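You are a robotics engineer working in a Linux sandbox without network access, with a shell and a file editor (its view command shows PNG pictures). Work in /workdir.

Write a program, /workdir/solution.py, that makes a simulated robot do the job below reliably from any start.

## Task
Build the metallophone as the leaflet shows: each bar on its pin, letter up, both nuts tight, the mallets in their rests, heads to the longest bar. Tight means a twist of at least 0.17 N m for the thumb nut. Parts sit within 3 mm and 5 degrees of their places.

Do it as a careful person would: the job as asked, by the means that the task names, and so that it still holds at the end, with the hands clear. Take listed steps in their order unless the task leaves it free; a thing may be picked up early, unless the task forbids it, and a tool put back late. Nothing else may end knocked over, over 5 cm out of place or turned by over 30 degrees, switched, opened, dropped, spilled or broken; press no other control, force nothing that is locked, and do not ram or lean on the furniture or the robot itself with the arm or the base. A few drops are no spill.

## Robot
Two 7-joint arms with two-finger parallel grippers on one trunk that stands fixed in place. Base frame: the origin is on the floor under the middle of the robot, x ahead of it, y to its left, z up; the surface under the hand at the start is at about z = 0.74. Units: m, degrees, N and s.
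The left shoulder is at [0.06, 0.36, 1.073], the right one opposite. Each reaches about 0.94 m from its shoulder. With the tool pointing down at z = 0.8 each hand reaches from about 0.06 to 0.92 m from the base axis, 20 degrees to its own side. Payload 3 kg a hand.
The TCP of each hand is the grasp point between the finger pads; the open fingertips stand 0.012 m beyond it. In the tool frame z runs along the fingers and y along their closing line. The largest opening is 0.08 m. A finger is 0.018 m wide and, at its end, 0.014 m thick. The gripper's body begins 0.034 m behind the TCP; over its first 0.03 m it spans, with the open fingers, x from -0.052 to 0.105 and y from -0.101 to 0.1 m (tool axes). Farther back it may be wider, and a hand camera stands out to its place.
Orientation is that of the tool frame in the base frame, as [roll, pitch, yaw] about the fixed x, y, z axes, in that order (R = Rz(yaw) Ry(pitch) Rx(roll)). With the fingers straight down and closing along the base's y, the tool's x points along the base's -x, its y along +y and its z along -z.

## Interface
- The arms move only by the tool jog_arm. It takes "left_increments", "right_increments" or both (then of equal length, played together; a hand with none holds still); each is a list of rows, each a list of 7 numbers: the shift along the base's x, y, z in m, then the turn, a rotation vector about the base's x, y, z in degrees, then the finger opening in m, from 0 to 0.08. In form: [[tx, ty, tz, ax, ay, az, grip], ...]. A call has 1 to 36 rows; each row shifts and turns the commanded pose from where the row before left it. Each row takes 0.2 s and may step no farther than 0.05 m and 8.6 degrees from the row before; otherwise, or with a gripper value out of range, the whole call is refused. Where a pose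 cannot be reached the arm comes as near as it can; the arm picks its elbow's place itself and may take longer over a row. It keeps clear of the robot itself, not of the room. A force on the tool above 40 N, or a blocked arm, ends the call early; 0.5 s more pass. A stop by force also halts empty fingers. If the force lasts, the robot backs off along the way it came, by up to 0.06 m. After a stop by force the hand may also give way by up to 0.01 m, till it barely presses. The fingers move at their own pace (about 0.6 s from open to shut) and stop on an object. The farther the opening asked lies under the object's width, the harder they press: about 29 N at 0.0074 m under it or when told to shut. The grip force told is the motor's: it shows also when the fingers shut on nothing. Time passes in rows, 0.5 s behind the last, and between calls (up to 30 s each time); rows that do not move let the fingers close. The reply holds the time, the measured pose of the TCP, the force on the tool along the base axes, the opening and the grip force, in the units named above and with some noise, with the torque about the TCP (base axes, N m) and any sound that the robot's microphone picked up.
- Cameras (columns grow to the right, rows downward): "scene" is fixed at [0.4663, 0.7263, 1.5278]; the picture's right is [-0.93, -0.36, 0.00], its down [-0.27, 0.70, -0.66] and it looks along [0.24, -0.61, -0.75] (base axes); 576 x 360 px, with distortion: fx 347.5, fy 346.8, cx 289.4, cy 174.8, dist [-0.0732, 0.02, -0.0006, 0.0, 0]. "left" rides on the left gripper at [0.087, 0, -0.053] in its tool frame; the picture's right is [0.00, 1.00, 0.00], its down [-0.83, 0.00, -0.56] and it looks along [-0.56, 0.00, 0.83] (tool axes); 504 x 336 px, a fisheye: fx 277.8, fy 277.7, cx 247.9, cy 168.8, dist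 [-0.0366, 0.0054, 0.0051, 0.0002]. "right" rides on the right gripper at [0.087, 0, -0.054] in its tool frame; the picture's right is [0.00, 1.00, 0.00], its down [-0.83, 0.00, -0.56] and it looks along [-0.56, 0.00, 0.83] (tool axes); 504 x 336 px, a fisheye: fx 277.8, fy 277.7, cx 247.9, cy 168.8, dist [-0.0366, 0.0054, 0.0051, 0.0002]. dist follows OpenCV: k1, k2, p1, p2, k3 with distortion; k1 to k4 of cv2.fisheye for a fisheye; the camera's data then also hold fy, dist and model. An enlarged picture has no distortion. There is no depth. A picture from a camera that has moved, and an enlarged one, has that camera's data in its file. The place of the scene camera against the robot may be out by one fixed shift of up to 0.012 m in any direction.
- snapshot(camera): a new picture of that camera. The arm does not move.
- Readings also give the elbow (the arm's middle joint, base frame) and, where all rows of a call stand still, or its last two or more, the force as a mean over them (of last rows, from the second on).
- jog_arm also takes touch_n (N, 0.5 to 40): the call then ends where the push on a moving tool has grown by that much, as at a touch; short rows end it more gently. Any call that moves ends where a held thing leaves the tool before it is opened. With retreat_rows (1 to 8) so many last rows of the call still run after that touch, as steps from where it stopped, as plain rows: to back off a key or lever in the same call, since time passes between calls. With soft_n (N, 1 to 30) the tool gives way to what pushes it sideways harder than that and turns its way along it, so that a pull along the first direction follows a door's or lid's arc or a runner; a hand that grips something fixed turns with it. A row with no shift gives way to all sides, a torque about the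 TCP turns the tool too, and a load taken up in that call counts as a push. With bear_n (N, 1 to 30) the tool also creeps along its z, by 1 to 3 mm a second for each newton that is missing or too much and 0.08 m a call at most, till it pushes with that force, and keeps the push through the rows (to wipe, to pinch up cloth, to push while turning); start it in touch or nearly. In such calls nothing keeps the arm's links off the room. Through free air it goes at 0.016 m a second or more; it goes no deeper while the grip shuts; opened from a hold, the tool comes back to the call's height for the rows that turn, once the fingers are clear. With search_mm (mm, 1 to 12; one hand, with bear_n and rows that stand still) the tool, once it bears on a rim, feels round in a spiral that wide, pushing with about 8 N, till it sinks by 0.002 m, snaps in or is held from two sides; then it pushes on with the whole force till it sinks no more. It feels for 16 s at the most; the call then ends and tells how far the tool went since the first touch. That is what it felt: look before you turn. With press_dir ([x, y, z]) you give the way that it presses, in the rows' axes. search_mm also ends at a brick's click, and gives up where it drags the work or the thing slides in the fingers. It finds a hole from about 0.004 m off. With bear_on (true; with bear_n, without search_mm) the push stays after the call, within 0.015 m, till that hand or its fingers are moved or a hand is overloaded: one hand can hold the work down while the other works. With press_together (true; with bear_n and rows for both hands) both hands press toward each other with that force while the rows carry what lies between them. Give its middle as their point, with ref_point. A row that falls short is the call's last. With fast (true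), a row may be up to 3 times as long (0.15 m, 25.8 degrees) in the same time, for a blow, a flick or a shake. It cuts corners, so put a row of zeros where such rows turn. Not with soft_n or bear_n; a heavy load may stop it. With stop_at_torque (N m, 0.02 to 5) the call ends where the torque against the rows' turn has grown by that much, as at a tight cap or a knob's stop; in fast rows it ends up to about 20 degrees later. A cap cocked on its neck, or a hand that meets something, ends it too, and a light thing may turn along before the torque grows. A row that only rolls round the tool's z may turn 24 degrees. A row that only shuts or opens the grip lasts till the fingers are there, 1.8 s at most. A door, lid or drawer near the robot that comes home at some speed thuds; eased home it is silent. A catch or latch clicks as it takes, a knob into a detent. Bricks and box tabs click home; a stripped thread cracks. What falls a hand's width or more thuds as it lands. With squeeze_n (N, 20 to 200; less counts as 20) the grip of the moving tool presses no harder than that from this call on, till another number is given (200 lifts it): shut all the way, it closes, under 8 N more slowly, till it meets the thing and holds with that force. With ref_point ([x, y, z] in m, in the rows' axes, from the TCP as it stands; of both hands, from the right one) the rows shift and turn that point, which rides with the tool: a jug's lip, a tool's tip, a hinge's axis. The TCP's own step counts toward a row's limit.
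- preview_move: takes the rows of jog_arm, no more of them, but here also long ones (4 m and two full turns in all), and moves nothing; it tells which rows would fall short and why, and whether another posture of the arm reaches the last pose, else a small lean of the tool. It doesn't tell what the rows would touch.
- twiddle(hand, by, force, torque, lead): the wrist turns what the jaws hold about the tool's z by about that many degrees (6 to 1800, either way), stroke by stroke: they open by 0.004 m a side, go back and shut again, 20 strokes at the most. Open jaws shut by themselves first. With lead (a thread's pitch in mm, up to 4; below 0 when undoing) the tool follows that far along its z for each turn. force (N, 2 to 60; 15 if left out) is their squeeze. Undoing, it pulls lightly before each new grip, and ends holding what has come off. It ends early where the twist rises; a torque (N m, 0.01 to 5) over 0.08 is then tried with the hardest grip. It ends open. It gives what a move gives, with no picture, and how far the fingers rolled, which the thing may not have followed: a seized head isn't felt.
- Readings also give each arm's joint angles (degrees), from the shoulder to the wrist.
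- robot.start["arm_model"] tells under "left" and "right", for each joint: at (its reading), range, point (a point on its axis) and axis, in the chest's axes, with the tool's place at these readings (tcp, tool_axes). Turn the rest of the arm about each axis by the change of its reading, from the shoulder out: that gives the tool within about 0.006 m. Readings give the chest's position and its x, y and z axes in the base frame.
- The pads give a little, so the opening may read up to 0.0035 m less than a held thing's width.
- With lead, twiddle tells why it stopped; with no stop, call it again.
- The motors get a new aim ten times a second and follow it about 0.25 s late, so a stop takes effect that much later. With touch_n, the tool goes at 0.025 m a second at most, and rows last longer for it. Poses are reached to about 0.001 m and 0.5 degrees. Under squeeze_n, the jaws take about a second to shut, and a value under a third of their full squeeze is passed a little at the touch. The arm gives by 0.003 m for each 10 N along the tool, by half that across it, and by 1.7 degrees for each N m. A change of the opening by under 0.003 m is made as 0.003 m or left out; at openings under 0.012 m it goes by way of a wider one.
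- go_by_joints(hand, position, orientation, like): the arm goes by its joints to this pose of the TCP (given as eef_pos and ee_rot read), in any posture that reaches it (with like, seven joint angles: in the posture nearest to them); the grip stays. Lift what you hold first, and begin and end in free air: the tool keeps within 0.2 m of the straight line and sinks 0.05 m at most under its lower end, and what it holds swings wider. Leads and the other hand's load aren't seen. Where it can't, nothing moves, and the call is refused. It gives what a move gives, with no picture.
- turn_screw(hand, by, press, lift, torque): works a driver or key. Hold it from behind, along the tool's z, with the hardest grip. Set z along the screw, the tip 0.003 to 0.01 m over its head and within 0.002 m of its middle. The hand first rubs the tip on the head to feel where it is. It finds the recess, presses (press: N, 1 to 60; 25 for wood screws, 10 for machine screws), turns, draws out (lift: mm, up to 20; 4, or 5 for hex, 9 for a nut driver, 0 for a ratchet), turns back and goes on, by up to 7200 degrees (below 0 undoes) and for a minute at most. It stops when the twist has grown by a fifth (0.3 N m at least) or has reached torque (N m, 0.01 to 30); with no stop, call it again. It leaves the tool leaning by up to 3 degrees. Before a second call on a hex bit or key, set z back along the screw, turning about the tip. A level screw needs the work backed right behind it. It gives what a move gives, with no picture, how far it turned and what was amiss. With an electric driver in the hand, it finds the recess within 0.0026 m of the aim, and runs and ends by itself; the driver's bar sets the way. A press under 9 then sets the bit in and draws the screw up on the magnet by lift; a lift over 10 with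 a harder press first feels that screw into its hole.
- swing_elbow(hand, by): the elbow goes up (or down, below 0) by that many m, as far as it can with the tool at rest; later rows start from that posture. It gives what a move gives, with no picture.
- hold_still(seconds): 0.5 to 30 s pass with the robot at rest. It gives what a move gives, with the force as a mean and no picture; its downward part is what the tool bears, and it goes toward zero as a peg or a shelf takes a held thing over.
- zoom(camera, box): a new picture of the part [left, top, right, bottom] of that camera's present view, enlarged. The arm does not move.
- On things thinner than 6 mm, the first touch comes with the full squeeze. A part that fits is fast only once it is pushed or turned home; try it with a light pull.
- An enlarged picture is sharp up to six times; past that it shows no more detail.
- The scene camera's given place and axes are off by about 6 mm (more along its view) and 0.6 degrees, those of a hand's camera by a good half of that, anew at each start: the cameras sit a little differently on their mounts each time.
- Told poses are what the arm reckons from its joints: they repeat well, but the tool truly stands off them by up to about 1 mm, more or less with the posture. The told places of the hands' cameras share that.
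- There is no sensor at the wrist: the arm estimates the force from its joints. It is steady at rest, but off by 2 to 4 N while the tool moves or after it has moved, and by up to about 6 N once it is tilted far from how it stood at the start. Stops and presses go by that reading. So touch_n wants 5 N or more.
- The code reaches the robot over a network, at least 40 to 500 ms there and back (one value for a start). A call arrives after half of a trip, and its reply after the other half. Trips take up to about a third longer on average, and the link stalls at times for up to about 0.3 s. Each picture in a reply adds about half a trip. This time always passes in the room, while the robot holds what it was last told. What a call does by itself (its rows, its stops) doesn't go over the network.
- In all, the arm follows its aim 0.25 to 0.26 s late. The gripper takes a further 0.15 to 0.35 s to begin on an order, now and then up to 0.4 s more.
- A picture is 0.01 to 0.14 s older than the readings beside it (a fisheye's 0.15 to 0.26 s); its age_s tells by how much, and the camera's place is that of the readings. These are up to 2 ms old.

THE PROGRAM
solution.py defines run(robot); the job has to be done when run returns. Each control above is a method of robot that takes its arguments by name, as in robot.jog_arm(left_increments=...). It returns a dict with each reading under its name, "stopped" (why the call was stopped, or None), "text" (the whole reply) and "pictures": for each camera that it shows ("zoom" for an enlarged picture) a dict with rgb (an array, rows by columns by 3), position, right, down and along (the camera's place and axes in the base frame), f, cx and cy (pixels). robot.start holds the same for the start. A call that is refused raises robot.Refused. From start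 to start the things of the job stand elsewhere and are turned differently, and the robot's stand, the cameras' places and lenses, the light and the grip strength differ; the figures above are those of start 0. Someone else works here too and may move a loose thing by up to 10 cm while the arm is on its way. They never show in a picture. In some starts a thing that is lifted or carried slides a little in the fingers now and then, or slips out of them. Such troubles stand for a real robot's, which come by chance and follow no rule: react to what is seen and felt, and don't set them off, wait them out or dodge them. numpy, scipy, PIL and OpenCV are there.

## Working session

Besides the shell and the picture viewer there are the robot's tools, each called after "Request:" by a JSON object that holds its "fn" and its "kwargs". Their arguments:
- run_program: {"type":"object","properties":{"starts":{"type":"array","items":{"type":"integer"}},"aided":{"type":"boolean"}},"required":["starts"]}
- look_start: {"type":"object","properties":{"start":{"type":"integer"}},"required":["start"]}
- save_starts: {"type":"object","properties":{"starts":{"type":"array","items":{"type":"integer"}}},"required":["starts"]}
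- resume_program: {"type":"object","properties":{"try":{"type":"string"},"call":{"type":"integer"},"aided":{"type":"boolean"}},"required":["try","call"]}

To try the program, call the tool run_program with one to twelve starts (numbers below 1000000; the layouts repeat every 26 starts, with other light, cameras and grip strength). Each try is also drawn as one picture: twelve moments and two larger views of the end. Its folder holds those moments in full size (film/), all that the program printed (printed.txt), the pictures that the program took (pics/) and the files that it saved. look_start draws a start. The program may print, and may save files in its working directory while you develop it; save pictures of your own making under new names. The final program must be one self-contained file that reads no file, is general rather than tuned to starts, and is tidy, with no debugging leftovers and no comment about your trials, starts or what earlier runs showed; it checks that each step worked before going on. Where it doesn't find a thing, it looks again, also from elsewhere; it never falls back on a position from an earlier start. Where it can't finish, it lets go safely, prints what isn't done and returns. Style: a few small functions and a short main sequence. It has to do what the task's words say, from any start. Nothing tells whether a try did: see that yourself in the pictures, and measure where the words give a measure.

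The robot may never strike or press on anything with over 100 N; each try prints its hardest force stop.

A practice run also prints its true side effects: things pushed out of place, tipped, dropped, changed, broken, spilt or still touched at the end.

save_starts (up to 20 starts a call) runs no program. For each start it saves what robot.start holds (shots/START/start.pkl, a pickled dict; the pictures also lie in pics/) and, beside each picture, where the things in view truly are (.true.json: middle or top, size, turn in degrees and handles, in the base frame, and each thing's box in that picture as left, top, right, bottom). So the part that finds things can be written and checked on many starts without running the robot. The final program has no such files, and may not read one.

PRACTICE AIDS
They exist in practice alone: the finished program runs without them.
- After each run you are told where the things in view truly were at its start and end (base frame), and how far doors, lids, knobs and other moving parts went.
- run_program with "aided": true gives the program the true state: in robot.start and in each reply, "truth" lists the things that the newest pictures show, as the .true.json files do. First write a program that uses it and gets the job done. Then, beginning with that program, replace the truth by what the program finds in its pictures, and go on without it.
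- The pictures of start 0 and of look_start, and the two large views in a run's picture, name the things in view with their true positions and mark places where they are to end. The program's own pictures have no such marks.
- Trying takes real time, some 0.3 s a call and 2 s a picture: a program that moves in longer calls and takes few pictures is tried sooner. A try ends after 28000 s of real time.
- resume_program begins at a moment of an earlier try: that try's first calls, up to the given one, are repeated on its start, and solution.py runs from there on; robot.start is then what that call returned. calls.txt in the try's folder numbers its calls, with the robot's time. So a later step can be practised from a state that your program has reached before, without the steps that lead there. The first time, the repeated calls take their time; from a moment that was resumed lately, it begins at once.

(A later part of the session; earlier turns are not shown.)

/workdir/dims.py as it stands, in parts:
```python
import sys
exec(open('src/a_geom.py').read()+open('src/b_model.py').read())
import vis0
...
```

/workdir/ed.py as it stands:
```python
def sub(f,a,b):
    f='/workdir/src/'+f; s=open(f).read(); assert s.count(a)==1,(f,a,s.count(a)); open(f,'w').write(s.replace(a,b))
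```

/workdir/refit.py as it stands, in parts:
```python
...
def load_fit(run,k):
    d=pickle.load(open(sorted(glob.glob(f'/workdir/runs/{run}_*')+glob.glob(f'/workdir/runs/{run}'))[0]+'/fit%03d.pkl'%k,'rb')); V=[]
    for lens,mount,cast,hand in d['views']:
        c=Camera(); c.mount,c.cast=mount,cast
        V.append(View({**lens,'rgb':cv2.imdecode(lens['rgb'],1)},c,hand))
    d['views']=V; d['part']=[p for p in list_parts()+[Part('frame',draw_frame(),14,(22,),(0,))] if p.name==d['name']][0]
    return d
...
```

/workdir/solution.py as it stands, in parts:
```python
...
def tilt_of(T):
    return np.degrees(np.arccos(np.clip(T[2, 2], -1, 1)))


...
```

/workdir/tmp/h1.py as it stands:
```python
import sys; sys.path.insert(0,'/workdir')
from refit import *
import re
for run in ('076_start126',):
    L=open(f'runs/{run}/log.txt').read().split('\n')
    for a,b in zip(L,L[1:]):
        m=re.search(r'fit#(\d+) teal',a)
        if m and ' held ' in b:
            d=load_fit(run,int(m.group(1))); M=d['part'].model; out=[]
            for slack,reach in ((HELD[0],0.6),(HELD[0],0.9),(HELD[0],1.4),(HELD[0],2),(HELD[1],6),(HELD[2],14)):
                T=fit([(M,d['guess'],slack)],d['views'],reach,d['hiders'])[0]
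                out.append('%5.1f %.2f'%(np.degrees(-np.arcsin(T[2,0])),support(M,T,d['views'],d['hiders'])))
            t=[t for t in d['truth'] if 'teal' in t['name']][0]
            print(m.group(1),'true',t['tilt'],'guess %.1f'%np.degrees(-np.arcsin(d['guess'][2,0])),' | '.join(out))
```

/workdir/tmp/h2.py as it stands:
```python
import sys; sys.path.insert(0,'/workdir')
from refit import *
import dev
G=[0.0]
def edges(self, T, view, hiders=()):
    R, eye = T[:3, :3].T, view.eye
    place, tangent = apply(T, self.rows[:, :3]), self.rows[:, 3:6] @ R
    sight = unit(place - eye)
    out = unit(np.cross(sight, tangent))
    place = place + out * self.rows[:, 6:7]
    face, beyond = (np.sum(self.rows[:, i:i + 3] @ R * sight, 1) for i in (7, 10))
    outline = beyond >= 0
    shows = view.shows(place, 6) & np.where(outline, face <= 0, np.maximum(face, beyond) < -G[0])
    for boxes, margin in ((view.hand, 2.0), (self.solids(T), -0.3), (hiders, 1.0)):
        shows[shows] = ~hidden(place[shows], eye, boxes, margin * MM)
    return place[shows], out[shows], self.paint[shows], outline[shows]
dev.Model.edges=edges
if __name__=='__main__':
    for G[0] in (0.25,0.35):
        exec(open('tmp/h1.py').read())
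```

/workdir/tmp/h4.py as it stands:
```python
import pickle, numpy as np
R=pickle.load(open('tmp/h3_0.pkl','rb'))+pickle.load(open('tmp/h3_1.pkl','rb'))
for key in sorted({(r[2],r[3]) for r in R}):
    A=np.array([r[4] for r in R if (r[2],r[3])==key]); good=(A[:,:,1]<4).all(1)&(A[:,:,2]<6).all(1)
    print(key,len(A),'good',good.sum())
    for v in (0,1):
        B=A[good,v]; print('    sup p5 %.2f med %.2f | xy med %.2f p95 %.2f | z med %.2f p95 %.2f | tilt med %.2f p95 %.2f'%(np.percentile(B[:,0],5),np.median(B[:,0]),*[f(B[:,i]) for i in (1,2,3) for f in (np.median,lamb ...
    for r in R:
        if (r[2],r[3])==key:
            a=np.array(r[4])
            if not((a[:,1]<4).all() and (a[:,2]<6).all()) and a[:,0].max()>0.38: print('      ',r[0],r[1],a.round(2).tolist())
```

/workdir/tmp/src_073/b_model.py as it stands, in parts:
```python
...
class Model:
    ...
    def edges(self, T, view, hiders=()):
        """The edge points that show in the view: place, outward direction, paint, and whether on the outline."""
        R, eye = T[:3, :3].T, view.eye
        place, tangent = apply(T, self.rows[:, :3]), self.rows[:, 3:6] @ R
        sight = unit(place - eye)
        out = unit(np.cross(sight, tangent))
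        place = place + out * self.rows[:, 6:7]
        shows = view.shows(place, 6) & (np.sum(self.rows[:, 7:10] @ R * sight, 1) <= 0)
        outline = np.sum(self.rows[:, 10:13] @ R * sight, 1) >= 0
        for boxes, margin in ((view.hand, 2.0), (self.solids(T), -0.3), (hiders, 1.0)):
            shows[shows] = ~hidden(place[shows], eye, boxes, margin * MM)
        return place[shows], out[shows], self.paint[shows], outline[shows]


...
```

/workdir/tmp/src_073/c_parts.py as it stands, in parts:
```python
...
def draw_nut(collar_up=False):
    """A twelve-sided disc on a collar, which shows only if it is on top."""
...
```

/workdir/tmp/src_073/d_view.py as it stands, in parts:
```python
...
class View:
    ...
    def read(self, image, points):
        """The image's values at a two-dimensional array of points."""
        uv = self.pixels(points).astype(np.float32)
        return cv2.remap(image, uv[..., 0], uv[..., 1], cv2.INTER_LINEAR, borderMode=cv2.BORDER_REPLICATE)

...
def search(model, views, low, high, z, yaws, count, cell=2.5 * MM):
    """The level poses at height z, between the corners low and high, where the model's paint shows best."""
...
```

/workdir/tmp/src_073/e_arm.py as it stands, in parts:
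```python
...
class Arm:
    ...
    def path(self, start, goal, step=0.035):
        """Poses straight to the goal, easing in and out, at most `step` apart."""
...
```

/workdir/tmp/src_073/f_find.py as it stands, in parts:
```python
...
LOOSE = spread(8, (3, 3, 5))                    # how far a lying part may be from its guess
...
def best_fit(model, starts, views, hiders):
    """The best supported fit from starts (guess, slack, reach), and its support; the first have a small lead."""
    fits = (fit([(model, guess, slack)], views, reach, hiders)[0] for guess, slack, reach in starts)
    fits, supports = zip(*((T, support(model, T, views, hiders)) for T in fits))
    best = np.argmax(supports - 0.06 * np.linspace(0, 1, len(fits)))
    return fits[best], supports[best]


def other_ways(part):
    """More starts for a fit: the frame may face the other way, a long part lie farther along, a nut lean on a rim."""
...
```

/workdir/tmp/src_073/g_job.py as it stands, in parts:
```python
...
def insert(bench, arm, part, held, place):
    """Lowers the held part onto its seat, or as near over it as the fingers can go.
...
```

```bash
cd /workdir && cut -c1-220 runs/062_start16/log.txt | sed -n '1,30p'; echo; cut -c1-220 runs/050_start16/log.txt | head -26; python3 - <<'E'
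from PIL import Image
ims=[Image.open(f'runs/064_start120/pics/{n}').convert('RGB') for n in ('541_zoom.png','544_zoom.png')]
M=Image.new('RGB',(sum(i.width for i in ims),max(i.height for i in ims))); x=0
for i in ims: M.paste(i,(x,0)); x+=i.width
M.save('tmp/m.png')
E
```

```text
5 t10 over  nut [0.574, 0.528, 0.753] yaw 180.0 tilt 0; tray [0.765, 0.453, 0.749] yaw -90.0 tilt 0 0.04 F (2 1.5 0.3) (-0.13 0.06 0.06) R (0.1 -0.6 -2.2) 0.0
9 t15 gripped  nut [0.574, 0.528, 0.753] yaw -180.0 tilt 0; tray [0.765, 0.453, 0.749] yaw -90.0 tilt 0 0.0246 F (1 0 3.1) (-0.03 -0.04 0.05) R (0.1 -0.3 -2.1) 21.3
13 t25 dragged  nut [0.573, 0.356, 0.753] yaw -159.0 tilt 0; tray [0.778, 0.354, 0.749] yaw -69.0 tilt 0 0.0228 F (1.7 5.8 2.9) (-0.08 0.4 -0.16) R (0 -0.6 -2.1) 20.6
15 t27 stretch 0.6689862621733236 (np.float64(435.0), np.float64(160.48514058516514)) [603.5 276.6 772.0|-0.0 -45.0 75.0]
20 t47 R at [603.9 277.0 765.3|0.1 -45.2 74.8]
22 t48 touched  nut [0.573, 0.355, 0.753] yaw -159.0 tilt 0; tray [0.778, 0.354, 0.749] yaw -69.0 tilt 0 0.0228 F (2.4 4.9 3) (-0.08 0.43 -0.2) R (0 1.4 2.2) 21.0
48 t74 pinned  nut [0.573, 0.355, 0.753] yaw -159.0 tilt 0; tray [0.778, 0.354, 0.749] yaw -69.0 tilt 0 0.0228 F (3.7 4 1.9) (-0.08 0.4 -0.24) R (2 -0.4 22.4) 21.6
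55 t81 regripped  nut [0.574, 0.355, 0.753] yaw -159.0 tilt 0; tray [0.779, 0.353, 0.749] yaw -69.0 tilt 0 0.0246 F (0.5 1.1 1.4) (0.02 0 -0.12) R (2.1 -0.3 22.6) 20.6
58 t84 pull 2  nut [0.574, 0.355, 0.753] yaw -159.0 tilt 0; tray [0.779, 0.353, 0.749] yaw -69.0 tilt 0 0.0246 F (-2.4 -0.5 -5.4) (0.01 0.04 -0.16) R (1.8 -0.3 22.8) 21.0
61 t86 pull 3  nut [0.574, 0.355, 0.754] yaw -159.0 tilt 0; tray [0.779, 0.354, 0.749] yaw -69.0 tilt 0 0.0246 F (-2 -0.5 -11.2) (0.01 0.1 -0.13) R (2.1 -0.3 22.7) 21.3
64 t88 pull 4  nut [0.574, 0.355, 0.754] yaw -159.0 tilt 0; tray [0.779, 0.354, 0.749] yaw -69.0 tilt 0 0.0246 F (-2.1 -0.3 -11.6) (-0.04 0.15 -0.07) R (2.2 -0.1 22.5) 20.9
67 t90 pull 5  nut [0.574, 0.355, 0.754] yaw -159.0 tilt 0; tray [0.779, 0.354, 0.749] yaw -69.0 tilt 0 0.0244 F (-2.6 0.6 -13.1) (-0.15 0.08 -0.13) R (2.4 0.2 22.5) 21.2
70 t92 pull 6  nut [0.574, 0.355, 0.754] yaw -159.0 tilt 0; tray [0.779, 0.353, 0.749] yaw -69.0 tilt 0 0.0244 F (-2.8 0.8 -13.9) (-0.14 0.05 -0.23) R (2.7 0.4 22.2) 21.2
73 t95 pull 7  nut [0.574, 0.355, 0.754] yaw -159.0 tilt 0; tray [0.779, 0.353, 0.749] yaw -69.0 tilt 0 0.0244 F (-3.1 0.2 -14.6) (-0.17 0 -0.26) R (2.9 0.6 22.2) 21.1
76 t97 pull 8  nut [0.574, 0.355, 0.754] yaw -159.0 tilt 0; tray [0.779, 0.353, 0.749] yaw -69.0 tilt 0 0.0239 F (3.7 -1.6 -12.6) (-0.01 0.12 -0.13) R (2.4 0.7 22.2) 20.7
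79 t99 pull 9  nut [0.574, 0.355, 0.754] yaw -159.0 tilt 0; tray [0.779, 0.353, 0.749] yaw -69.0 tilt 0 0.0239 F (0.1 -0.8 -12.7) (-0.01 0.2 -0.13) R (2.9 0.7 22.3) 20.9
82 t101 pull 10  nut [0.574, 0.355, 0.754] yaw -159.0 tilt 0; tray [0.779, 0.353, 0.749] yaw -69.0 tilt 0 0.0239 F (-0.3 -0.8 -13.1) (0.1 0.19 -0.09) R (2.7 0.5 22.2) 21.6
85 t104 pull 11  nut [0.574, 0.355, 0.754] yaw -159.0 tilt 0; tray [0.779, 0.353, 0.749] yaw -69.0 tilt 0 0.0239 F (0.6 0.8 -11) (-0.07 0.11 -0.11) R (2.7 0.5 22.2) 21.0
88 t106 pull 12  nut [0.574, 0.355, 0.755] yaw -159.0 tilt 0; tray [0.779, 0.353, 0.749] yaw -69.0 tilt 0 0.0239 F (-1.2 0.2 -13.3) (-0.14 0.18 -0.11) R (2.8 0.3 22.2) 20.4
89 t107 STOP jog_arm stopped in row 2 (left hand): the held thing left the tool; the commanded pose is now the measured one
91 t109 pull 13  nut [0.574, 0.355, 0.753] yaw -159.0 tilt 0; tray [0.779, 0.353, 0.749] yaw -69.0 tilt 0 0.0 F (2.1 2.1 -0.4) (-0.04 0.32 -0.04) R (1.1 -0.3 3.5) 16.0
98 t116 regripped  nut [0.574, 0.355, 0.753] yaw -159.0 tilt 0; tray [0.779, 0.353, 0.749] yaw -69.0 tilt 0 0.0246 F (2.5 1.8 -0.3) (-0.2 0.17 -0.19) R (1.5 -0.3 3.5) 20.8
101 t118 pull 2  nut [0.574, 0.355, 0.754] yaw -159.0 tilt 0; tray [0.779, 0.353, 0.749] yaw -69.0 tilt 0 0.0246 F (1.8 2 -6.5) (-0.2 0.2 -0.18) R (1 -0.5 3.6) 20.7
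104 t121 pull 3  nut [0.574, 0.355, 0.755] yaw -159.0 tilt 0; tray [0.779, 0.353, 0.75] yaw -69.0 tilt 0 0.0244 F (2.2 0.9 -8.2) (-0.05 0.2 -0.14) R (0.6 -0.8 4.6) 21.2
107 t123 pull 4  nut [0.574, 0.355, 0.757] yaw -159.0 tilt 1; tray [0.779, 0.353, 0.751] yaw -69.0 tilt 1 0.0244 F (2.8 0.3 -7.5) (-0.1 0.12 -0.17) R (0 -1.2 6.1) 20.9
110 t125 pull 5  nut [0.574, 0.355, 0.757] yaw -159.0 tilt 1; tray [0.779, 0.353, 0.751] yaw -69.0 tilt 1 0.0244 F (2.2 0.8 -7.9) (-0.13 0.03 -0.13) R (0.1 -1.2 6.5) 21.1
113 t127 pull 6  nut [0.574, 0.355, 0.759] yaw -159.0 tilt 1; tray [0.779, 0.353, 0.752] yaw -69.0 tilt 2 0.0244 F (2.7 1.3 -7.7) (0.04 0.02 -0.02) R (-0.2 -0.5 7.5) 20.9
116 t130 pull 7  nut [0.574, 0.355, 0.76] yaw -159.0 tilt 2; tray [0.779, 0.353, 0.753] yaw -69.0 tilt 2 0.0244 F (4.3 0.4 -8.8) (0.09 -0.06 -0.02) R (-0.9 -1.4 8.1) 21.4
119 t132 pull 8  nut [0.574, 0.355, 0.76] yaw -159.0 tilt 2; tray [0.779, 0.353, 0.753] yaw -69.0 tilt 2 0.0244 F (3.9 0.4 -8.7) (0.09 -0.1 -0.01) R (-0.7 -1.5 7.9) 20.8
122 t134 pull 9  nut [0.574, 0.355, 0.762] yaw -159.0 tilt 2; tray [0.779, 0.353, 0.754] yaw -69.0 tilt 2 0.0246 F (2.8 1.5 -9.7) (-0.1 0.06 -0.01) R (-1.3 -1.5 9.3) 21.0

4 t8 over  nut [0.574, 0.528, 0.753] yaw 180.0 tilt 0; tray [0.765, 0.453, 0.749] yaw -90.0 tilt 0 0.04 (1.9 1.9 -0.7) (-0.2 0.19 -0.1) R (-0.3 0.9 -1.3)
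7 t12 gripped  nut [0.574, 0.528, 0.753] yaw 180.0 tilt 0; tray [0.765, 0.453, 0.749] yaw -90.0 tilt 0 0.0244 (1.4 2 1.1) (-0.23 0.11 0) R (-0.4 0.6 -1.3)
9 t19 dragged  nut [0.574, 0.411, 0.753] yaw -166.0 tilt 0; tray [0.778, 0.385, 0.749] yaw -76.0 tilt 0 0.0235 (2.2 2.1 1.8) (-0.4 0.28 -0.02) R (-0.5 0.6 -1.4)
10 t20 stretch 0.7778363994428504 (np.float64(270.0), np.float64(3.9956027468345496))
11 t24 TEXT jog_arm right hand out of reach, approached as far as the arm can: row 15 (row 15: the arm is stretched; short by 0.019 m and 5.0 degrees)
12 t33 TEXT jog_arm right hand out of reach, approached as far as the arm can: row 32 (row 32: the arm would meet the other arm; short by 0.003 m and 0.0 degrees)
12 t33 R at [577.3 185.4 874.3|-0.1 -16.5 -104.8]
13 t33 touched  nut [0.574, 0.411, 0.753] yaw -166.0 tilt 0; tray [0.778, 0.385, 0.749] yaw -76.0 tilt 0 0.0235 (2.2 2.1 1.8) (-0.4 0.28 -0.02) R (-0.5 0.6 -1.4)
15 t35 pinned  nut [0.574, 0.411, 0.753] yaw -166.0 tilt 0; tray [0.778, 0.385, 0.749] yaw -76.0 tilt 0 0.0235 (2.2 2.1 1.8) (-0.4 0.28 -0.02) R (-0.5 0.6 -1.4)
17 t36   yaw 6  nut [0.574, 0.41, 0.754] yaw -165.0 tilt 0; tray [0.777, 0.385, 0.749] yaw -76.0 tilt 0 0.0239 (2.5 3 0) (-0.39 0.34 -0.15) R (-0.4 0 -0.5)
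19 t38   yaw -6  nut [0.574, 0.411, 0.754] yaw -166.0 tilt 0; tray [0.778, 0.385, 0.749] yaw -76.0 tilt 0 0.0228 (1.3 1.2 -2.6) (-0.16 0.21 -0.11) R (0.2 0 -0.6)
22 t40 lift test  nut [0.574, 0.41, 0.762] yaw -165.0 tilt 0; tray [0.777, 0.385, 0.753] yaw -75.0 tilt 1 0.0235 (3.3 0.1 -3.4) (-0.04 0.43 -0.2) R (0.1 0 -0.6)
25 t44   yaw 12  nut [0.574, 0.408, 0.754] yaw -165.0 tilt 0; tray [0.778, 0.386, 0.749] yaw -75.0 tilt 0 0.0244 (0.7 0.9 -4.1) (-0.04 0.05 -0.3) R (0.2 0 -0.7)
27 t45   yaw -12  nut [0.574, 0.41, 0.754] yaw -167.0 tilt 0; tray [0.777, 0.38, 0.749] yaw -77.0 tilt 0 0.0228 (1.6 2 -2.8) (-0.21 0.07 0.11) R (-0.2 -0.3 -0.9)
30 t48 lift test  nut [0.574, 0.408, 0.761] yaw -162.0 tilt 0; tray [0.778, 0.394, 0.752] yaw -72.0 tilt 1 0.023 (-0.1 1.1 -3.9) (-0.12 -0.06 -0.17) R (0.2 -0.4 -1.3)
33 t52   yaw 20  nut [0.574, 0.408, 0.754] yaw -162.0 tilt 0; tray [0.779, 0.394, 0.749] yaw -72.0 tilt 0 0.0244 (1.8 0.2 -1.1) (-0.01 0.25 -0.2) R (0.2 -0.4 -1.5)
35 t54   yaw -20  nut [0.574, 0.409, 0.754] yaw -163.0 tilt 0; tray [0.779, 0.394, 0.749] yaw -73.0 tilt 0 0.0239 (-0.1 2.2 0.4) (-0.35 -0.21 0.14) R (0.2 -0.4 -1.4)
38 t58 lift test  nut [0.573, 0.408, 0.76] yaw -162.0 tilt 0; tray [0.778, 0.395, 0.752] yaw -72.0 tilt 1 0.023 (-1.9 0.2 -4.2) (-0.04 -0.12 -0.44) R (0.1 -0.5 -1.7)
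41 t61   yaw 30  nut [0.574, 0.407, 0.754] yaw -162.0 tilt 0; tray [0.779, 0.396, 0.749] yaw -72.0 tilt 0 0.0237 (0.4 3.3 2.5) (-0.17 0.05 -0.02) R (0 -0.4 -1.5)
43 t64   yaw -30  nut [0.574, 0.408, 0.754] yaw -162.0 tilt 0; tray [0.779, 0.396, 0.749] yaw -72.0 tilt 0 0.0246 (1.6 1.3 0.9) (-0.18 0.14 0.26) R (0.4 -0.2 -1.4)
46 t68 lift test  nut [0.574, 0.408, 0.76] yaw -160.0 tilt 0; tray [0.779, 0.4, 0.752] yaw -71.0 tilt 1 0.023 (2 -0.2 -2.9) (0.01 0.21 -0.23) R (0.4 -0.3 -1.6)
49 t71 open  nut [0.574, 0.408, 0.754] yaw -161.0 tilt 0; tray [0.779, 0.401, 0.749] yaw -71.0 tilt 0 0.032 (1.6 2.6 0.4) (-0.28 0.21 -0.12) R (0.3 0 -1.4)
50 t103 STOP twiddle the grip shut on nothing
50 t103 TEXT twiddle fingers rolled: 0.0 / strokes: 0
51 t103 twiddled  nut [0.549, 0.429, 0.754] yaw 169.0 tilt 0; tray [0.722, 0.319, 0.749] yaw -101.0 tilt 0 0.0 (0 0.6 -0.4) (0 -0.06 -0.07) R (0.7 -1 -1.2)
54 t106 lift test  nut [0.549, 0.429, 0.754] yaw 169.0 tilt 0; tray [0.722, 0.319, 0.749] yaw -101.0 tilt 0 0.0 (2.2 0.9 0.4) (-0.16 0.2 -0.19) R (0.7 -1 -1.2)
```

View /workdir/tmp/m.png

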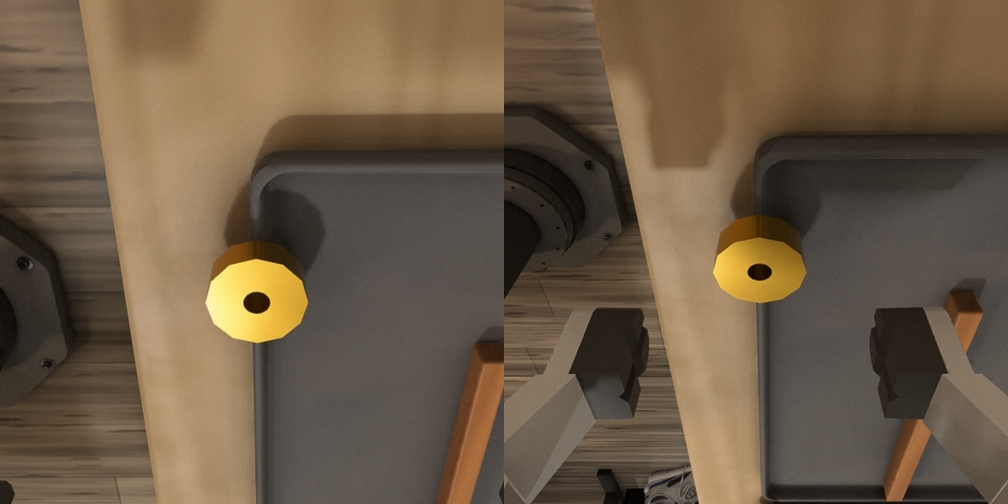

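```bash
cd /workdir && for i in $(seq 55); do pgrep -f tmp/h3.py >/dev/null || break; sleep 10; done; pgrep -f tmp/h3.py; cat tmp/h3_?.txt; python3 tmp/h4.py
```

```text
16518
16520
('bar', False) 125 good 110
    sup p5 0.69 med 0.91 | xy med 0.93 p95 2.07 | z med 0.61 p95 2.17 | tilt med 0.40 p95 1.39
    sup p5 0.76 med 0.94 | xy med 0.97 p95 2.17 | z med 0.62 p95 2.21 | tilt med 0.44 p95 1.46
       044_start8 56 [[0.45, 10.53, 19.49, 0.0], [0.46, 10.58, 19.43, 0.0]]
       044_start8 110 [[0.53, 1.17, 9.51, 30.14], [0.53, 1.17, 9.51, 30.14]]
       044_start12 39 [[0.81, 9.67, 10.12, 14.23], [0.81, 9.76, 10.15, 14.02]]
       046_start24 120 [[0.46, 4.99, 12.19, 35.34], [0.46, 4.99, 12.19, 35.34]]
       044_start8 60 [[0.44, 8.92, 19.39, 0.0], [0.45, 8.91, 19.4, 0.0]]
       044_start8 103 [[0.55, 1.31, 9.81, 32.7], [0.55, 1.31, 9.81, 32.7]]
       046_start12 110 [[0.57, 4.09, 1.89, 0.0], [0.57, 4.09, 1.89, 0.0]]
       044_start8 127 [[0.62, 0.78, 10.52, 32.35], [0.62, 0.78, 10.52, 32.35]]
       044_start8 128 [[0.55, 1.87, 9.84, 32.58], [0.55, 1.87, 9.84, 32.58]]
       046_start3 33 [[0.42, 39.28, 0.91, 0.23], [0.48, 39.17, 0.96, 0.26]]
       044_start2 101 [[0.39, 11.0, 11.24, 5.71], [0.39, 11.0, 11.24, 5.71]]
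       046_start24 122 [[0.45, 5.51, 13.2, 33.93], [0.45, 5.51, 13.2, 33.93]]
('bar', True) 110 good 110
    sup p5 0.73 med 0.96 | xy med 0.74 p95 1.68 | z med 0.67 p95 1.89 | tilt med 0.45 p95 1.71
    sup p5 0.86 med 0.99 | xy med 0.76 p95 1.69 | z med 0.64 p95 1.77 | tilt med 0.38 p95 0.82
('frame', False) 87 good 86
    sup p5 0.56 med 0.68 | xy med 1.25 p95 2.72 | z med 0.52 p95 1.95 | tilt med 0.01 p95 0.02
    sup p5 0.56 med 0.69 | xy med 1.28 p95 2.67 | z med 0.54 p95 1.98 | tilt med 0.01 p95 0.02
('mallet', False) 52 good 50
    sup p5 0.73 med 0.88 | xy med 0.87 p95 1.79 | z med 0.60 p95 1.69 | tilt med 0.00 p95 0.00
    sup p5 0.73 med 0.88 | xy med 0.87 p95 1.79 | z med 0.60 p95 1.69 | tilt med 0.00 p95 0.00
       044_start1 176 [[0.55, 17.5, 0.48, 0.0], [0.55, 17.5, 0.48, 0.0]]
('mallet', True) 52 good 52
    sup p5 0.57 med 0.90 | xy med 0.90 p95 2.30 | z med 1.95 p95 4.20 | tilt med 0.00 p95 0.00
    sup p5 0.57 med 0.90 | xy med 0.90 p95 2.30 | z med 1.95 p95 4.20 | tilt med 0.00 p95 0.00
('nut', False) 54 good 47
    sup p5 0.79 med 0.95 | xy med 0.76 p95 1.91 | z med 0.58 p95 3.80 | tilt med 0.30 p95 0.81
    sup p5 0.77 med 0.95 | xy med 0.78 p95 1.95 | z med 0.63 p95 3.90 | tilt med 0.30 p95 0.85
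       046_start22 155 [[0.52, 2.95, 7.71, 0.0], [0.56, 2.96, 7.67, 0.0]]
       044_start22 171 [[0.44, 11.71, 18.61, 5.21], [0.43, 9.9, 15.3, 5.46]]
       044_start20 172 [[0.37, 2.87, 6.74, 0.0], [0.41, 3.32, 9.04, 0.0]]
       046_start22 150 [[0.46, 2.54, 8.87, 0.0], [0.48, 2.79, 9.31, 0.0]]
       046_start24 164 [[0.79, 1.13, 6.11, 0.0], [0.77, 1.18, 6.23, 0.0]]
       044_start20 171 [[0.61, 4.09, 11.18, 0.0], [0.66, 4.1, 11.21, 0.0]]
('nut', True) 50 good 50
    sup p5 0.94 med 0.99 | xy med 0.78 p95 1.73 | z med 0.59 p95 1.50 | tilt med 0.26 p95 0.88
    sup p5 0.94 med 0.99 | xy med 0.78 p95 1.73 | z med 0.59 p95 1.50 | tilt med 0.26 p95 0.88
('rail', False) 55 good 54
    sup p5 0.69 med 0.82 | xy med 0.88 p95 2.03 | z med 0.68 p95 2.76 | tilt med 0.58 p95 1.47
    sup p5 0.70 med 0.83 | xy med 0.81 p95 1.68 | z med 0.58 p95 2.10 | tilt med 0.61 p95 1.34
       045_start50 25 [[0.76, 4.21, 0.81, 0.64], [0.87, 4.38, 0.73, 0.58]]
('rail', True) 27 good 27
    sup p5 0.78 med 0.95 | xy med 0.73 p95 1.53 | z med 0.63 p95 1.92 | tilt med 0.29 p95 0.88
    sup p5 0.78 med 0.95 | xy med 0.73 p95 1.53 | z med 0.63 p95 1.92 | tilt med 0.29 p95 0.88
('strip', False) 47 good 38
    sup p5 0.79 med 0.90 | xy med 0.83 p95 2.16 | z med 0.73 p95 2.38 | tilt med 0.42 p95 4.30
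    sup p5 0.79 med 0.90 | xy med 0.83 p95 2.04 | z med 0.73 p95 2.38 | tilt med 0.42 p95 4.71
       044_start3 141 [[0.49, 415.29, 1.72, 38.02], [0.47, 415.62, 1.71, 36.09]]
       044_start3 140 [[0.41, 420.42, 26.31, 37.27], [0.37, 420.36, 25.82, 37.82]]
       044_start3 139 [[0.42, 396.44, 22.19, 32.37], [0.34, 396.48, 22.15, 30.51]]
       046_start3 131 [[0.42, 3.78, 5.35, 30.97], [0.38, 5.25, 8.13, 28.12]]
       044_start3 144 [[0.43, 416.87, 2.39, 38.27], [0.43, 416.43, 0.3, 35.28]]
('strip', True) 46 good 46
    sup p5 0.93 med 0.98 | xy med 0.84 p95 2.78 | z med 0.86 p95 2.16 | tilt med 0.16 p95 35.99
    sup p5 0.93 med 0.98 | xy med 0.84 p95 2.78 | z med 0.86 p95 2.16 | tilt med 0.16 p95 35.99
```

```bash
cd /workdir && pkill -f tmp/h3.py; cat > tmp/h5.py <<'E'
import sys; sys.path.insert(0,'/workdir'); sys.path.insert(0,'/workdir/tmp')
from h2 import *
import re
cv2.setNumThreads(1)
for run in sorted(glob.glob('runs/04[456]_*')+glob.glob('runs/05[1-6]_*')):
    L=open(run+'/log.txt').read().split('\n')
    for a,b in zip(L,L[1:]):
        m=re.search(r'fit#(\d+) thumb nut.*tilt (\d+)',a)
        if m and ' face ' in b:
            d=load_fit(run[5:],int(m.group(1))); out=[]
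            for G[0] in (0.0,0.25):
                out.append([round(float(best_fit(draw_nut(c),[(d['T'],LOOSE,2)],d['views'],d['hiders'])[1]),2) for c in (False,True)])
            print(run,m.group(1),'tilt',m.group(2),out,flush=True)
E
OMP_NUM_THREADS=1 python3 tmp/h5.py
```

```text
runs/044_start1 164 tilt 0 [[0.95, 0.77], [0.92, 0.72]]
runs/044_start12 227 tilt 180 [[0.73, 0.92], [0.66, 0.9]]
runs/044_start12 230 tilt 180 [[0.57, 0.53], [0.57, 0.53]]
runs/044_start14 190 tilt 0 [[0.94, 0.73], [0.93, 0.71]]
runs/044_start2 212 tilt 180 [[0.84, 0.97], [0.83, 0.96]]
runs/044_start2 216 tilt 180 [[0.71, 0.88], [0.7, 0.88]]
runs/044_start20 167 tilt 180 [[0.75, 0.94], [0.7, 0.92]]
runs/044_start20 170 tilt 180 [[0.65, 0.59], [0.68, 0.64]]
runs/044_start20 174 tilt 180 [[0.76, 0.91], [0.72, 0.89]]
runs/044_start20 180 tilt 0 [[0.98, 0.78], [0.99, 0.76]]
runs/044_start20 198 tilt 0 [[0.96, 0.74], [0.96, 0.72]]
runs/044_start22 161 tilt 0 [[0.91, 0.75], [0.89, 0.71]]
runs/044_start24 152 tilt 0 [[0.87, 0.71], [0.84, 0.68]]
runs/044_start24 155 tilt 0 [[0.89, 0.71], [0.87, 0.69]]
runs/044_start25 185 tilt 0 [[0.93, 0.71], [0.92, 0.7]]
runs/044_start3 164 tilt 0 [[0.91, 0.71], [0.88, 0.7]]
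runs/044_start8 204 tilt 0 [[0.93, 0.73], [0.91, 0.7]]
runs/044_start8 217 tilt 0 [[0.97, 0.75], [0.97, 0.73]]
runs/045_start49 139 tilt 180 [[0.77, 0.9], [0.73, 0.9]]
runs/045_start49 143 tilt 180 [[0.79, 0.95], [0.77, 0.94]]
runs/045_start49 147 tilt 180 [[0.81, 0.97], [0.79, 0.97]]
runs/045_start49 153 tilt 0 [[0.97, 0.78], [1.0, 0.78]]
runs/045_start53 159 tilt 0 [[0.95, 0.75], [0.94, 0.72]]
runs/046_start1 140 tilt 0 [[0.93, 0.73], [0.93, 0.71]]
runs/046_start14 152 tilt 0 [[0.77, 0.61], [0.76, 0.58]]
runs/046_start20 175 tilt 180 [[0.76, 0.9], [0.71, 0.87]]
runs/046_start20 181 tilt 0 [[0.98, 0.79], [0.99, 0.78]]
runs/046_start20 194 tilt 0 [[0.89, 0.74], [0.88, 0.7]]
runs/046_start22 154 tilt 152 [[0.5, 0.48], [0.52, 0.49]]
runs/046_start24 139 tilt 180 [[0.76, 0.91], [0.71, 0.89]]
runs/046_start24 143 tilt 180 [[0.76, 0.9], [0.71, 0.86]]
runs/046_start24 147 tilt 180 [[0.78, 0.95], [0.72, 0.94]]
runs/046_start24 151 tilt 180 [[0.79, 0.95], [0.76, 0.94]]
runs/046_start24 155 tilt 180 [[0.75, 0.92], [0.73, 0.89]]
runs/046_start24 159 tilt 180 [[0.81, 0.97], [0.79, 0.97]]
runs/046_start24 163 tilt 180 [[0.78, 0.93], [0.76, 0.91]]
runs/046_start24 167 tilt 180 [[0.79, 0.96], [0.77, 0.96]]
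runs/046_start24 170 tilt 180 [[0.62, 0.53], [0.65, 0.56]]
runs/046_start25 176 tilt 0 [[0.92, 0.73], [0.92, 0.72]]
runs/046_start3 174 tilt 0 [[0.92, 0.71], [0.9, 0.67]]
runs/046_start6 213 tilt 0 [[0.89, 0.71], [0.87, 0.69]]
runs/046_start6 230 tilt 0 [[0.94, 0.74], [0.93, 0.7]]
runs/046_start8 191 tilt 0 [[0.91, 0.7], [0.9, 0.68]]
runs/046_start8 204 tilt 0 [[0.97, 0.77], [0.97, 0.75]]
```

```bash
cd /workdir && python3 - <<'E'
from ed import sub
sub('b_model.py','''        shows = view.shows(place, 6) & (np.sum(self.rows[:, 7:10] @ R * sight, 1) <= 0)
        outline = np.sum(self.rows[:, 10:13] @ R * sight, 1) >= 0
''','''        face, beyond = (np.sum(self.rows[:, i:i + 3] @ R * sight, 1) for i in (7, 10))
        outline = beyond >= 0
        distinct = np.maximum(face, beyond) < -0.25     # the inner edge of a face seen edge-on merges with the outline
        shows = view.shows(place, 6) & np.where(outline, face <= 0, distinct)
''')
E
for x in "044_start12 230" "044_start20 170" "046_start22 154" "046_start24 170"; do set -- $x; echo == $1; grep -B7 -A8 "fit#$2 " runs/$1/log.txt | grep -v "frame" | cut -c1-170; done
```

```text
== 044_start12
1092 t2495   fit#227 thumb nut 0.72 [755.4 321.2 735.5|0.2 -0.5 0.0] d (-0.1 0.5 -8.2 0.3 0.3 -0) err (0.3 1.2 -4) tilt 180
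1092 t2495 face thumb nut 0.72 0.88
1092 t2495 choose thumb nut 644 left [0.0 0.0 15.2|0.0 0.0 90.0] [755.4 321.2 735.5|0.0 0.0 0.0] [-5.0 39.8 9.8 91.3 -8.1 49.7 7.8]
1096 t2503   fit#228 thumb nut 0.6 [755.0 315.3 740.5|-26.2 -0.7 0.3] d (-0.4 -5.9 5 -26.4 -0.2 0.3) err (-0.1 -1.8 0.3) tilt 180
1096 t2503 MISHAP thumb nut it lies otherwise than it seemed
1100 t2508   fit#230 thumb nut 0.51 [754.9 315.6 738.5|-26.2 -0.7 0.3] d (-0.1 1.1 -1.6 -0 -0 -0) err (-0.2 -1.6 -1.6) tilt 180
1100 t2508 face thumb nut 0.51 0.52
1100 t2508 choose thumb nut 218 left [0.0 0.0 20.5|0.0 0.0 -90.0] [754.9 315.6 738.5|-26.2 -0.7 0.3] [-18.0 42.7 26.3 90.9 -22.3 51.6 -73.8]
1104 t2520   fit#231 thumb nut 0.51 [753.5 318.6 739.1|-16.3 14.8 -1.7] d (-1.4 2.5 1.9 10 15.2 3.8) err (0.1 0.4 -0.8) tilt 180
1104 t2520 MISHAP thumb nut it lies otherwise than it seemed
1108 t2527   fit#233 thumb nut 0.0 [752.7 318.6 739.1|-16.3 14.8 -1.7] d (-0.7 0.1 -0.3 -0 -0 -0) err (-0.7 0.4 -0.9) tilt 180
1111 t2531 recognise thumb nut 0.88 [773.7 180.4 791.3|0.6 -0.7 -0.0] err (18.7 -139.7 51.8) tilt 180
== 044_start20
896 t1854   fit#167 thumb nut 0.76 [593.9 443.5 740.2|-0.1 0.3 -0.0] d (-0.2 1.1 2.1 -0.1 0.1 -0) err (0.9 -0.5 -4.3) tilt 180
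896 t1854 face thumb nut 0.76 0.9
896 t1854 choose thumb nut 1 left [0.0 0.0 15.2|0.0 0.0 90.0] [593.9 443.5 740.2|0.0 0.0 -0.0] [-17.6 17.2 8.6 129.3 -4.7 33.8 -95.5]
900 t1858   fit#168 thumb nut 0.55 [593.6 440.6 736.4|20.5 -0.6 -0.2] d (-0.2 -2.9 -3.8 20.5 -1 -0.1) err (0.6 -5.7 -8.5) tilt 180
900 t1858 MISHAP thumb nut it lies otherwise than it seemed
904 t1862   fit#170 thumb nut 0.62 [593.8 440.7 732.2|20.5 -0.7 -0.3] d (0.2 -1.4 -3.9 0 -0.1 -0) err (0.8 -5.6 -12.7) tilt 180
904 t1862 face thumb nut 0.56 0.59
904 t1862 choose thumb nut 343 left [0.0 0.0 20.5|0.0 0.0 90.0] [593.8 440.7 732.2|20.5 -0.7 -0.3] [-17.6 17.1 8.9 129.6 -4.9 33.6 -95.2]
908 t1866   fit#171 thumb nut 0.64 [593.7 442.5 733.6|20.0 -0.6 -0.2] d (-0.1 2.2 0.7 -0.5 0.1 -0) err (0.6 -3.8 -11.2) tilt 180
913 t1872   fit#172 thumb nut 0.51 [593.6 437.6 737.2|-22.2 0.3 -0.3] d (-0 -3.4 5 -42.3 0.9 -0.1) err (0.6 -3.9 -7.8) tilt 180
913 t1872 MISHAP thumb nut it isn't where it was
918 t1879 recognise thumb nut 1.07 [593.8 443.4 739.6|0.6 0.3 0.0] err (0.8 -0.6 -4.9) tilt 180
921 t1882   fit#174 thumb nut 0.77 [593.7 443.8 740.8|0.3 0.7 0.0] d (-0.1 0.4 1.2 -0.2 0.3 -0) err (0.7 -0.2 -3.7) tilt 180
== 046_start22
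665 t1351 recognise thumb nut 0.93 [767.4 274.8 738.5|-3.6 1.7 -0.0] err (0.6 0.2 -6) tilt 152
668 t1355   fit#152 thumb nut 0.45 [767.7 271.3 734.6|-3.8 1.4 -0.0] d (0.4 -3.3 -4.1 -0.1 -0.2 -0) err (0.9 -3.3 -9.9) tilt 152
672 t1362   round 0.92 [767.6 275.0 739.0|-3.0 1.8 -0.0] err (0.8 0.4 -5.5) tilt 152
672 t1362   round 0.69 [772.6 135.7 781.6|-2.8 0.6 -0.0] err (5.6 -139 37.1) tilt 152
672 t1362 recognise thumb nut 0.92 [767.6 275.0 739.0|-3.0 1.8 -0.0] err (0.8 0.4 -5.5) tilt 152
675 t1365   fit#154 thumb nut 0.5 [767.6 271.8 734.9|-3.1 1.5 -0.0] d (0.1 -3.1 -4.3 -0 -0.2 0) err (0.8 -2.9 -9.6) tilt 152
675 t1365 face thumb nut 0.5 0.48
675 t1365 choose thumb nut 600 left [0.0 0.0 15.2|0.0 0.0 60.0] [752.6 246.5 816.3|-0.0 -0.0 0.3] [9.2 42.2 -3.0 86.3 2.6 51.6 -84.7]
679 t1374   fit#155 thumb nut 0.88 [765.6 271.1 740.6|-25.4 8.7 -3.8] d (-2.2 -0.9 5.6 -21.9 7.9 -1.9) err (-0.4 -1.1 -4.6) tilt 152
679 t1374 MISHAP thumb nut it lies otherwise than it seemed
680 t1379 choose thumb nut 220 left [0.0 0.0 20.5|0.0 0.0 -90.0] [752.6 246.5 816.3|-0.0 -0.0 0.3] [4.5 43.2 3.4 86.3 -3.2 50.6 -111.0]
686 t1394   fit#156 thumb nut 0.77 [765.0 272.0 740.0|-25.5 10.3 -4.6] d (-0.5 1 -0.3 -0 1.8 -0) err (-0.8 -0.3 -5.2) tilt 152
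689 t1401   fit#157 thumb nut 0.79 [764.9 271.8 740.9|-25.8 11.2 -5.0] d (-0.2 -0.6 0.7 -0.2 1 -0) err (-0.7 -0.5 -4.3) tilt 152
692 t1409 gripped 0.0239 [-0.8 0.3 -21.1|0.2 -0.1 90.1] (0.7 -0.3 0.6 -0.1 -0.2 -0.1) (-1 5.3 6.6)
== 046_start24
819 t1757   fit#167 thumb nut 0.8 [596.6 401.7 738.0|-0.6 0.4 -0.0] d (0.1 -0.2 1 1 -1.3 -0) err (-0.3 0.8 -6.5) tilt 180
819 t1757 face thumb nut 0.79 0.96
819 t1757 choose thumb nut 28 left [0.0 0.0 15.2|0.0 0.0 30.0] [596.6 401.7 738.0|0.0 0.0 -0.0] [4.1 16.9 -8.3 129.7 4.7 33.8 22.3]
823 t1767   fit#168 thumb nut 0.61 [592.3 399.8 734.5|14.1 -14.9 -2.0] d (-4.3 -1.9 -3.6 14.4 -15.5 -0.2) err (-6.3 -2.7 -10.4) tilt 180
823 t1767 MISHAP thumb nut it lies otherwise than it seemed
827 t1773   fit#170 thumb nut 0.61 [592.4 399.8 730.7|13.9 -14.6 -1.9] d (-0.9 -0.9 -3.5 -0.2 0.3 -0) err (-6.2 -2.7 -14.2) tilt 180
827 t1773 face thumb nut 0.62 0.53
827 t1773 choose thumb nut 463 left [0.0 0.0 20.5|0.0 0.0 60.0] [753.7 198.3 815.9|0.0 -0.0 1.1] [-24.5 17.2 19.6 130.7 -10.1 33.5 -147.5]
831 t1782   fit#171 thumb nut 0.65 [593.1 395.9 735.4|-17.6 12.5 -3.2] d (2 -2.8 5.1 -30.9 27.4 -0.4) err (-2.5 -3.2 -9.6) tilt 180
831 t1782 MISHAP thumb nut it lies otherwise than it seemed
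832 t1786 FAILED thumb nut the thumb nut isn't in its place
834 t1793 ===== thumb nut
834 t1793 CHECKPOINT 834
834 t1793 choose thumb nut 1 right [0.0 0.0 15.2|0.0 0.0 -90.0] [760.1 -141.7 815.9|0.0 -0.0 1.1] [-10.6 16.6 -7.5 104.6 2.2 58.7 -19.0]
```

```bash
cd /workdir && diff <(sed -n '/^def draw_nut/,/^def draw_mallet/p' runs/046_start24/solution.py) <(sed -n '/^def draw_nut/,/^def draw_mallet/p' src/c_parts.py); diff <(sed -n '/^def pick/,/^def holds/p' runs/046_start24/solution.py) <(sed -n '/^def pick/,/^def holds/p' src/g_job.py);  diff <(sed -n '/^def best_fit/,/^def find_stud/p' runs/046_start24/solution.py) <(sed -n '/^def best_fit/,/^def find_stud/p' src/f_find.py); cat > tmp/h6.py <<'E'
import sys; sys.path.insert(0,'/workdir')
from refit import *
import re
for run in sorted(glob.glob('runs/04[456]_*')+glob.glob('runs/05[1-6]_*')):
    L=open(run+'/log.txt').read().split('\n')
    for p,a in zip(L,L[1:]):
        m=re.search(r'fit#(\d+) thumb nut ([\d.]+).*tilt 180',a)
        if m and ' choose ' in p:
            d=load_fit(run[5:],int(m.group(1))); part=d['part']; part.pose=d['guess']; out=[]
            for c in (False,True):
                M=draw_nut(c)
                T,s=best_fit(M,[(part.pose,LOOSE,6),(part.pose,LOOSE,20)]+other_ways(part),d['views'],d['hiders'])
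                out.append('%.2f tilt %.0f'%(s,tilt_of(T)))
            print(run,m.group(1),'then',m.group(2),'guess tilt %.0f'%tilt_of(d['guess']),out,flush=True)
E
OMP_NUM_THREADS=1 python3 tmp/h6.py
```

```text
5,7c5,8
<     expected = settled(part.pose)
<     for height, arm.opening, reaches, go in ((0.07, WIDE, (6, 20), arm.travel), (0.028, part.width + 0.03, (2, 6), arm.feel)):
<         hand = settled(part.pose) @ grasp
---
>     expected = part.pose
>     stages = (0.07, WIDE, (6, 20), arm.travel), (0.028, part.width + 0.03, (2, 6), arm.feel)
>     for height, arm.opening, reaches, go in stages:
>         hand = stance(part) @ grasp
18c19
<     hand = settled(part.pose) @ grasp
---
>     hand = stance(part) @ grasp
23c24
<         if (inv(settled(part.pose)) @ arm.at)[2, 3] > (part.tips[-1] + 14) * MM:
---
>         if (inv(stance(part)) @ arm.at)[2, 3] > (part.tips[-1] + 14) * MM:
28,29c29,31
<     check_grip(arm, part)
<     held, planned = inv(arm.at) @ part.pose, inv(grasp)
---
>     if not on_edge(arm, part):
>         check_grip(arm, part)
>     held, planned = inv(arm.at) @ stance(part), inv(grasp)
2c2
<     """The fit that the views bear out best, and its support, from starts (guess, slack, reach); the first have a small lead."""
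---
>     """The best supported fit from starts (guess, slack, reach), and its support; the first have a small lead."""
10c10
<     """More starts for a fit: the frame may face the other way, a long part lie farther along its line, a nut lean on a rim."""
---
>     """More starts for a fit: the frame may face the other way, a long part lie farther along, a nut lean on a rim."""
16c16,26
<     return [(middle @ pose(yaw=way, pitch=22) @ pose_mm(z=-6.5, yaw=-way), spread(8, (8, 8, 5)), 9) for way in range(0, 360, 45)]
---
>     return [(middle @ pose(yaw=way, pitch=22) @ pose_mm(z=-6.5, yaw=-way), spread(8, (8, 8, 5)), 9)
>             for way in range(0, 360, 45)]
> 
> 
> def leanings(part, T):
>     """Starts for the fit of a long part that has fallen near T: it may lie level, lean on the frame or be rolled."""
>     middle = pose(apply(T, part.middle[:3, 3]), yaw_of(T))
>     pitch, roll = np.degrees(0.055 / np.ptp(part.model.rows[:, 0])), 35 * (part.kind != "mallet")
>     leans = [pose(pitch=p, roll=r) for p, r in ((0, 0), (pitch, 0), (-pitch, 0), (0, roll), (0, -roll))]
>     slack = spread(15, (15 if roll else 0.1, 15, 15))
>     return [(raised(middle @ lean, lift * MM) @ inv(part.middle), slack, 14) for lean in leans for lift in (0, 15)]
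runs/044_start12 228 then 0.6 guess tilt 1 ['0.69 tilt 21', '0.66 tilt 19']
runs/044_start12 231 then 0.51 guess tilt 26 ['0.54 tilt 21', '0.54 tilt 21']
runs/044_start2 213 then 0.74 guess tilt 1 ['0.72 tilt 1', '0.92 tilt 1']
runs/044_start2 217 then 0.78 guess tilt 1 ['0.78 tilt 0', '0.96 tilt 0']
runs/044_start20 168 then 0.55 guess tilt 0 ['0.70 tilt 19', '0.95 tilt 0']
runs/044_start20 171 then 0.64 guess tilt 21 ['0.72 tilt 24', '0.71 tilt 24']
runs/044_start20 175 then 0.8 guess tilt 1 ['0.77 tilt 1', '0.97 tilt 1']
runs/045_start49 140 then 0.81 guess tilt 0 ['0.79 tilt 1', '0.98 tilt 1']
runs/045_start49 144 then 0.81 guess tilt 1 ['0.79 tilt 0', '0.98 tilt 1']
runs/045_start49 148 then 0.81 guess tilt 2 ['0.86 tilt 1', '0.93 tilt 1']
runs/046_start20 176 then 0.8 guess tilt 1 ['0.77 tilt 1', '0.98 tilt 1']
runs/046_start24 140 then 0.78 guess tilt 2 ['0.75 tilt 1', '0.93 tilt 1']
runs/046_start24 144 then 0.79 guess tilt 1 ['0.76 tilt 0', '0.96 tilt 0']
runs/046_start24 148 then 0.78 guess tilt 0 ['0.76 tilt 0', '0.97 tilt 0']
runs/046_start24 152 then 0.75 guess tilt 0 ['0.73 tilt 1', '0.95 tilt 0']
runs/046_start24 156 then 0.8 guess tilt 1 ['0.78 tilt 0', '0.98 tilt 0']
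runs/046_start24 160 then 0.79 guess tilt 0 ['0.78 tilt 0', '0.95 tilt 0']
runs/046_start24 164 then 0.79 guess tilt 0 ['0.77 tilt 0', '0.98 tilt 0']
runs/046_start24 168 then 0.61 guess tilt 1 ['0.65 tilt 20', '0.95 tilt 0']
runs/046_start24 171 then 0.65 guess tilt 20 ['0.70 tilt 24', '0.67 tilt 24']
```

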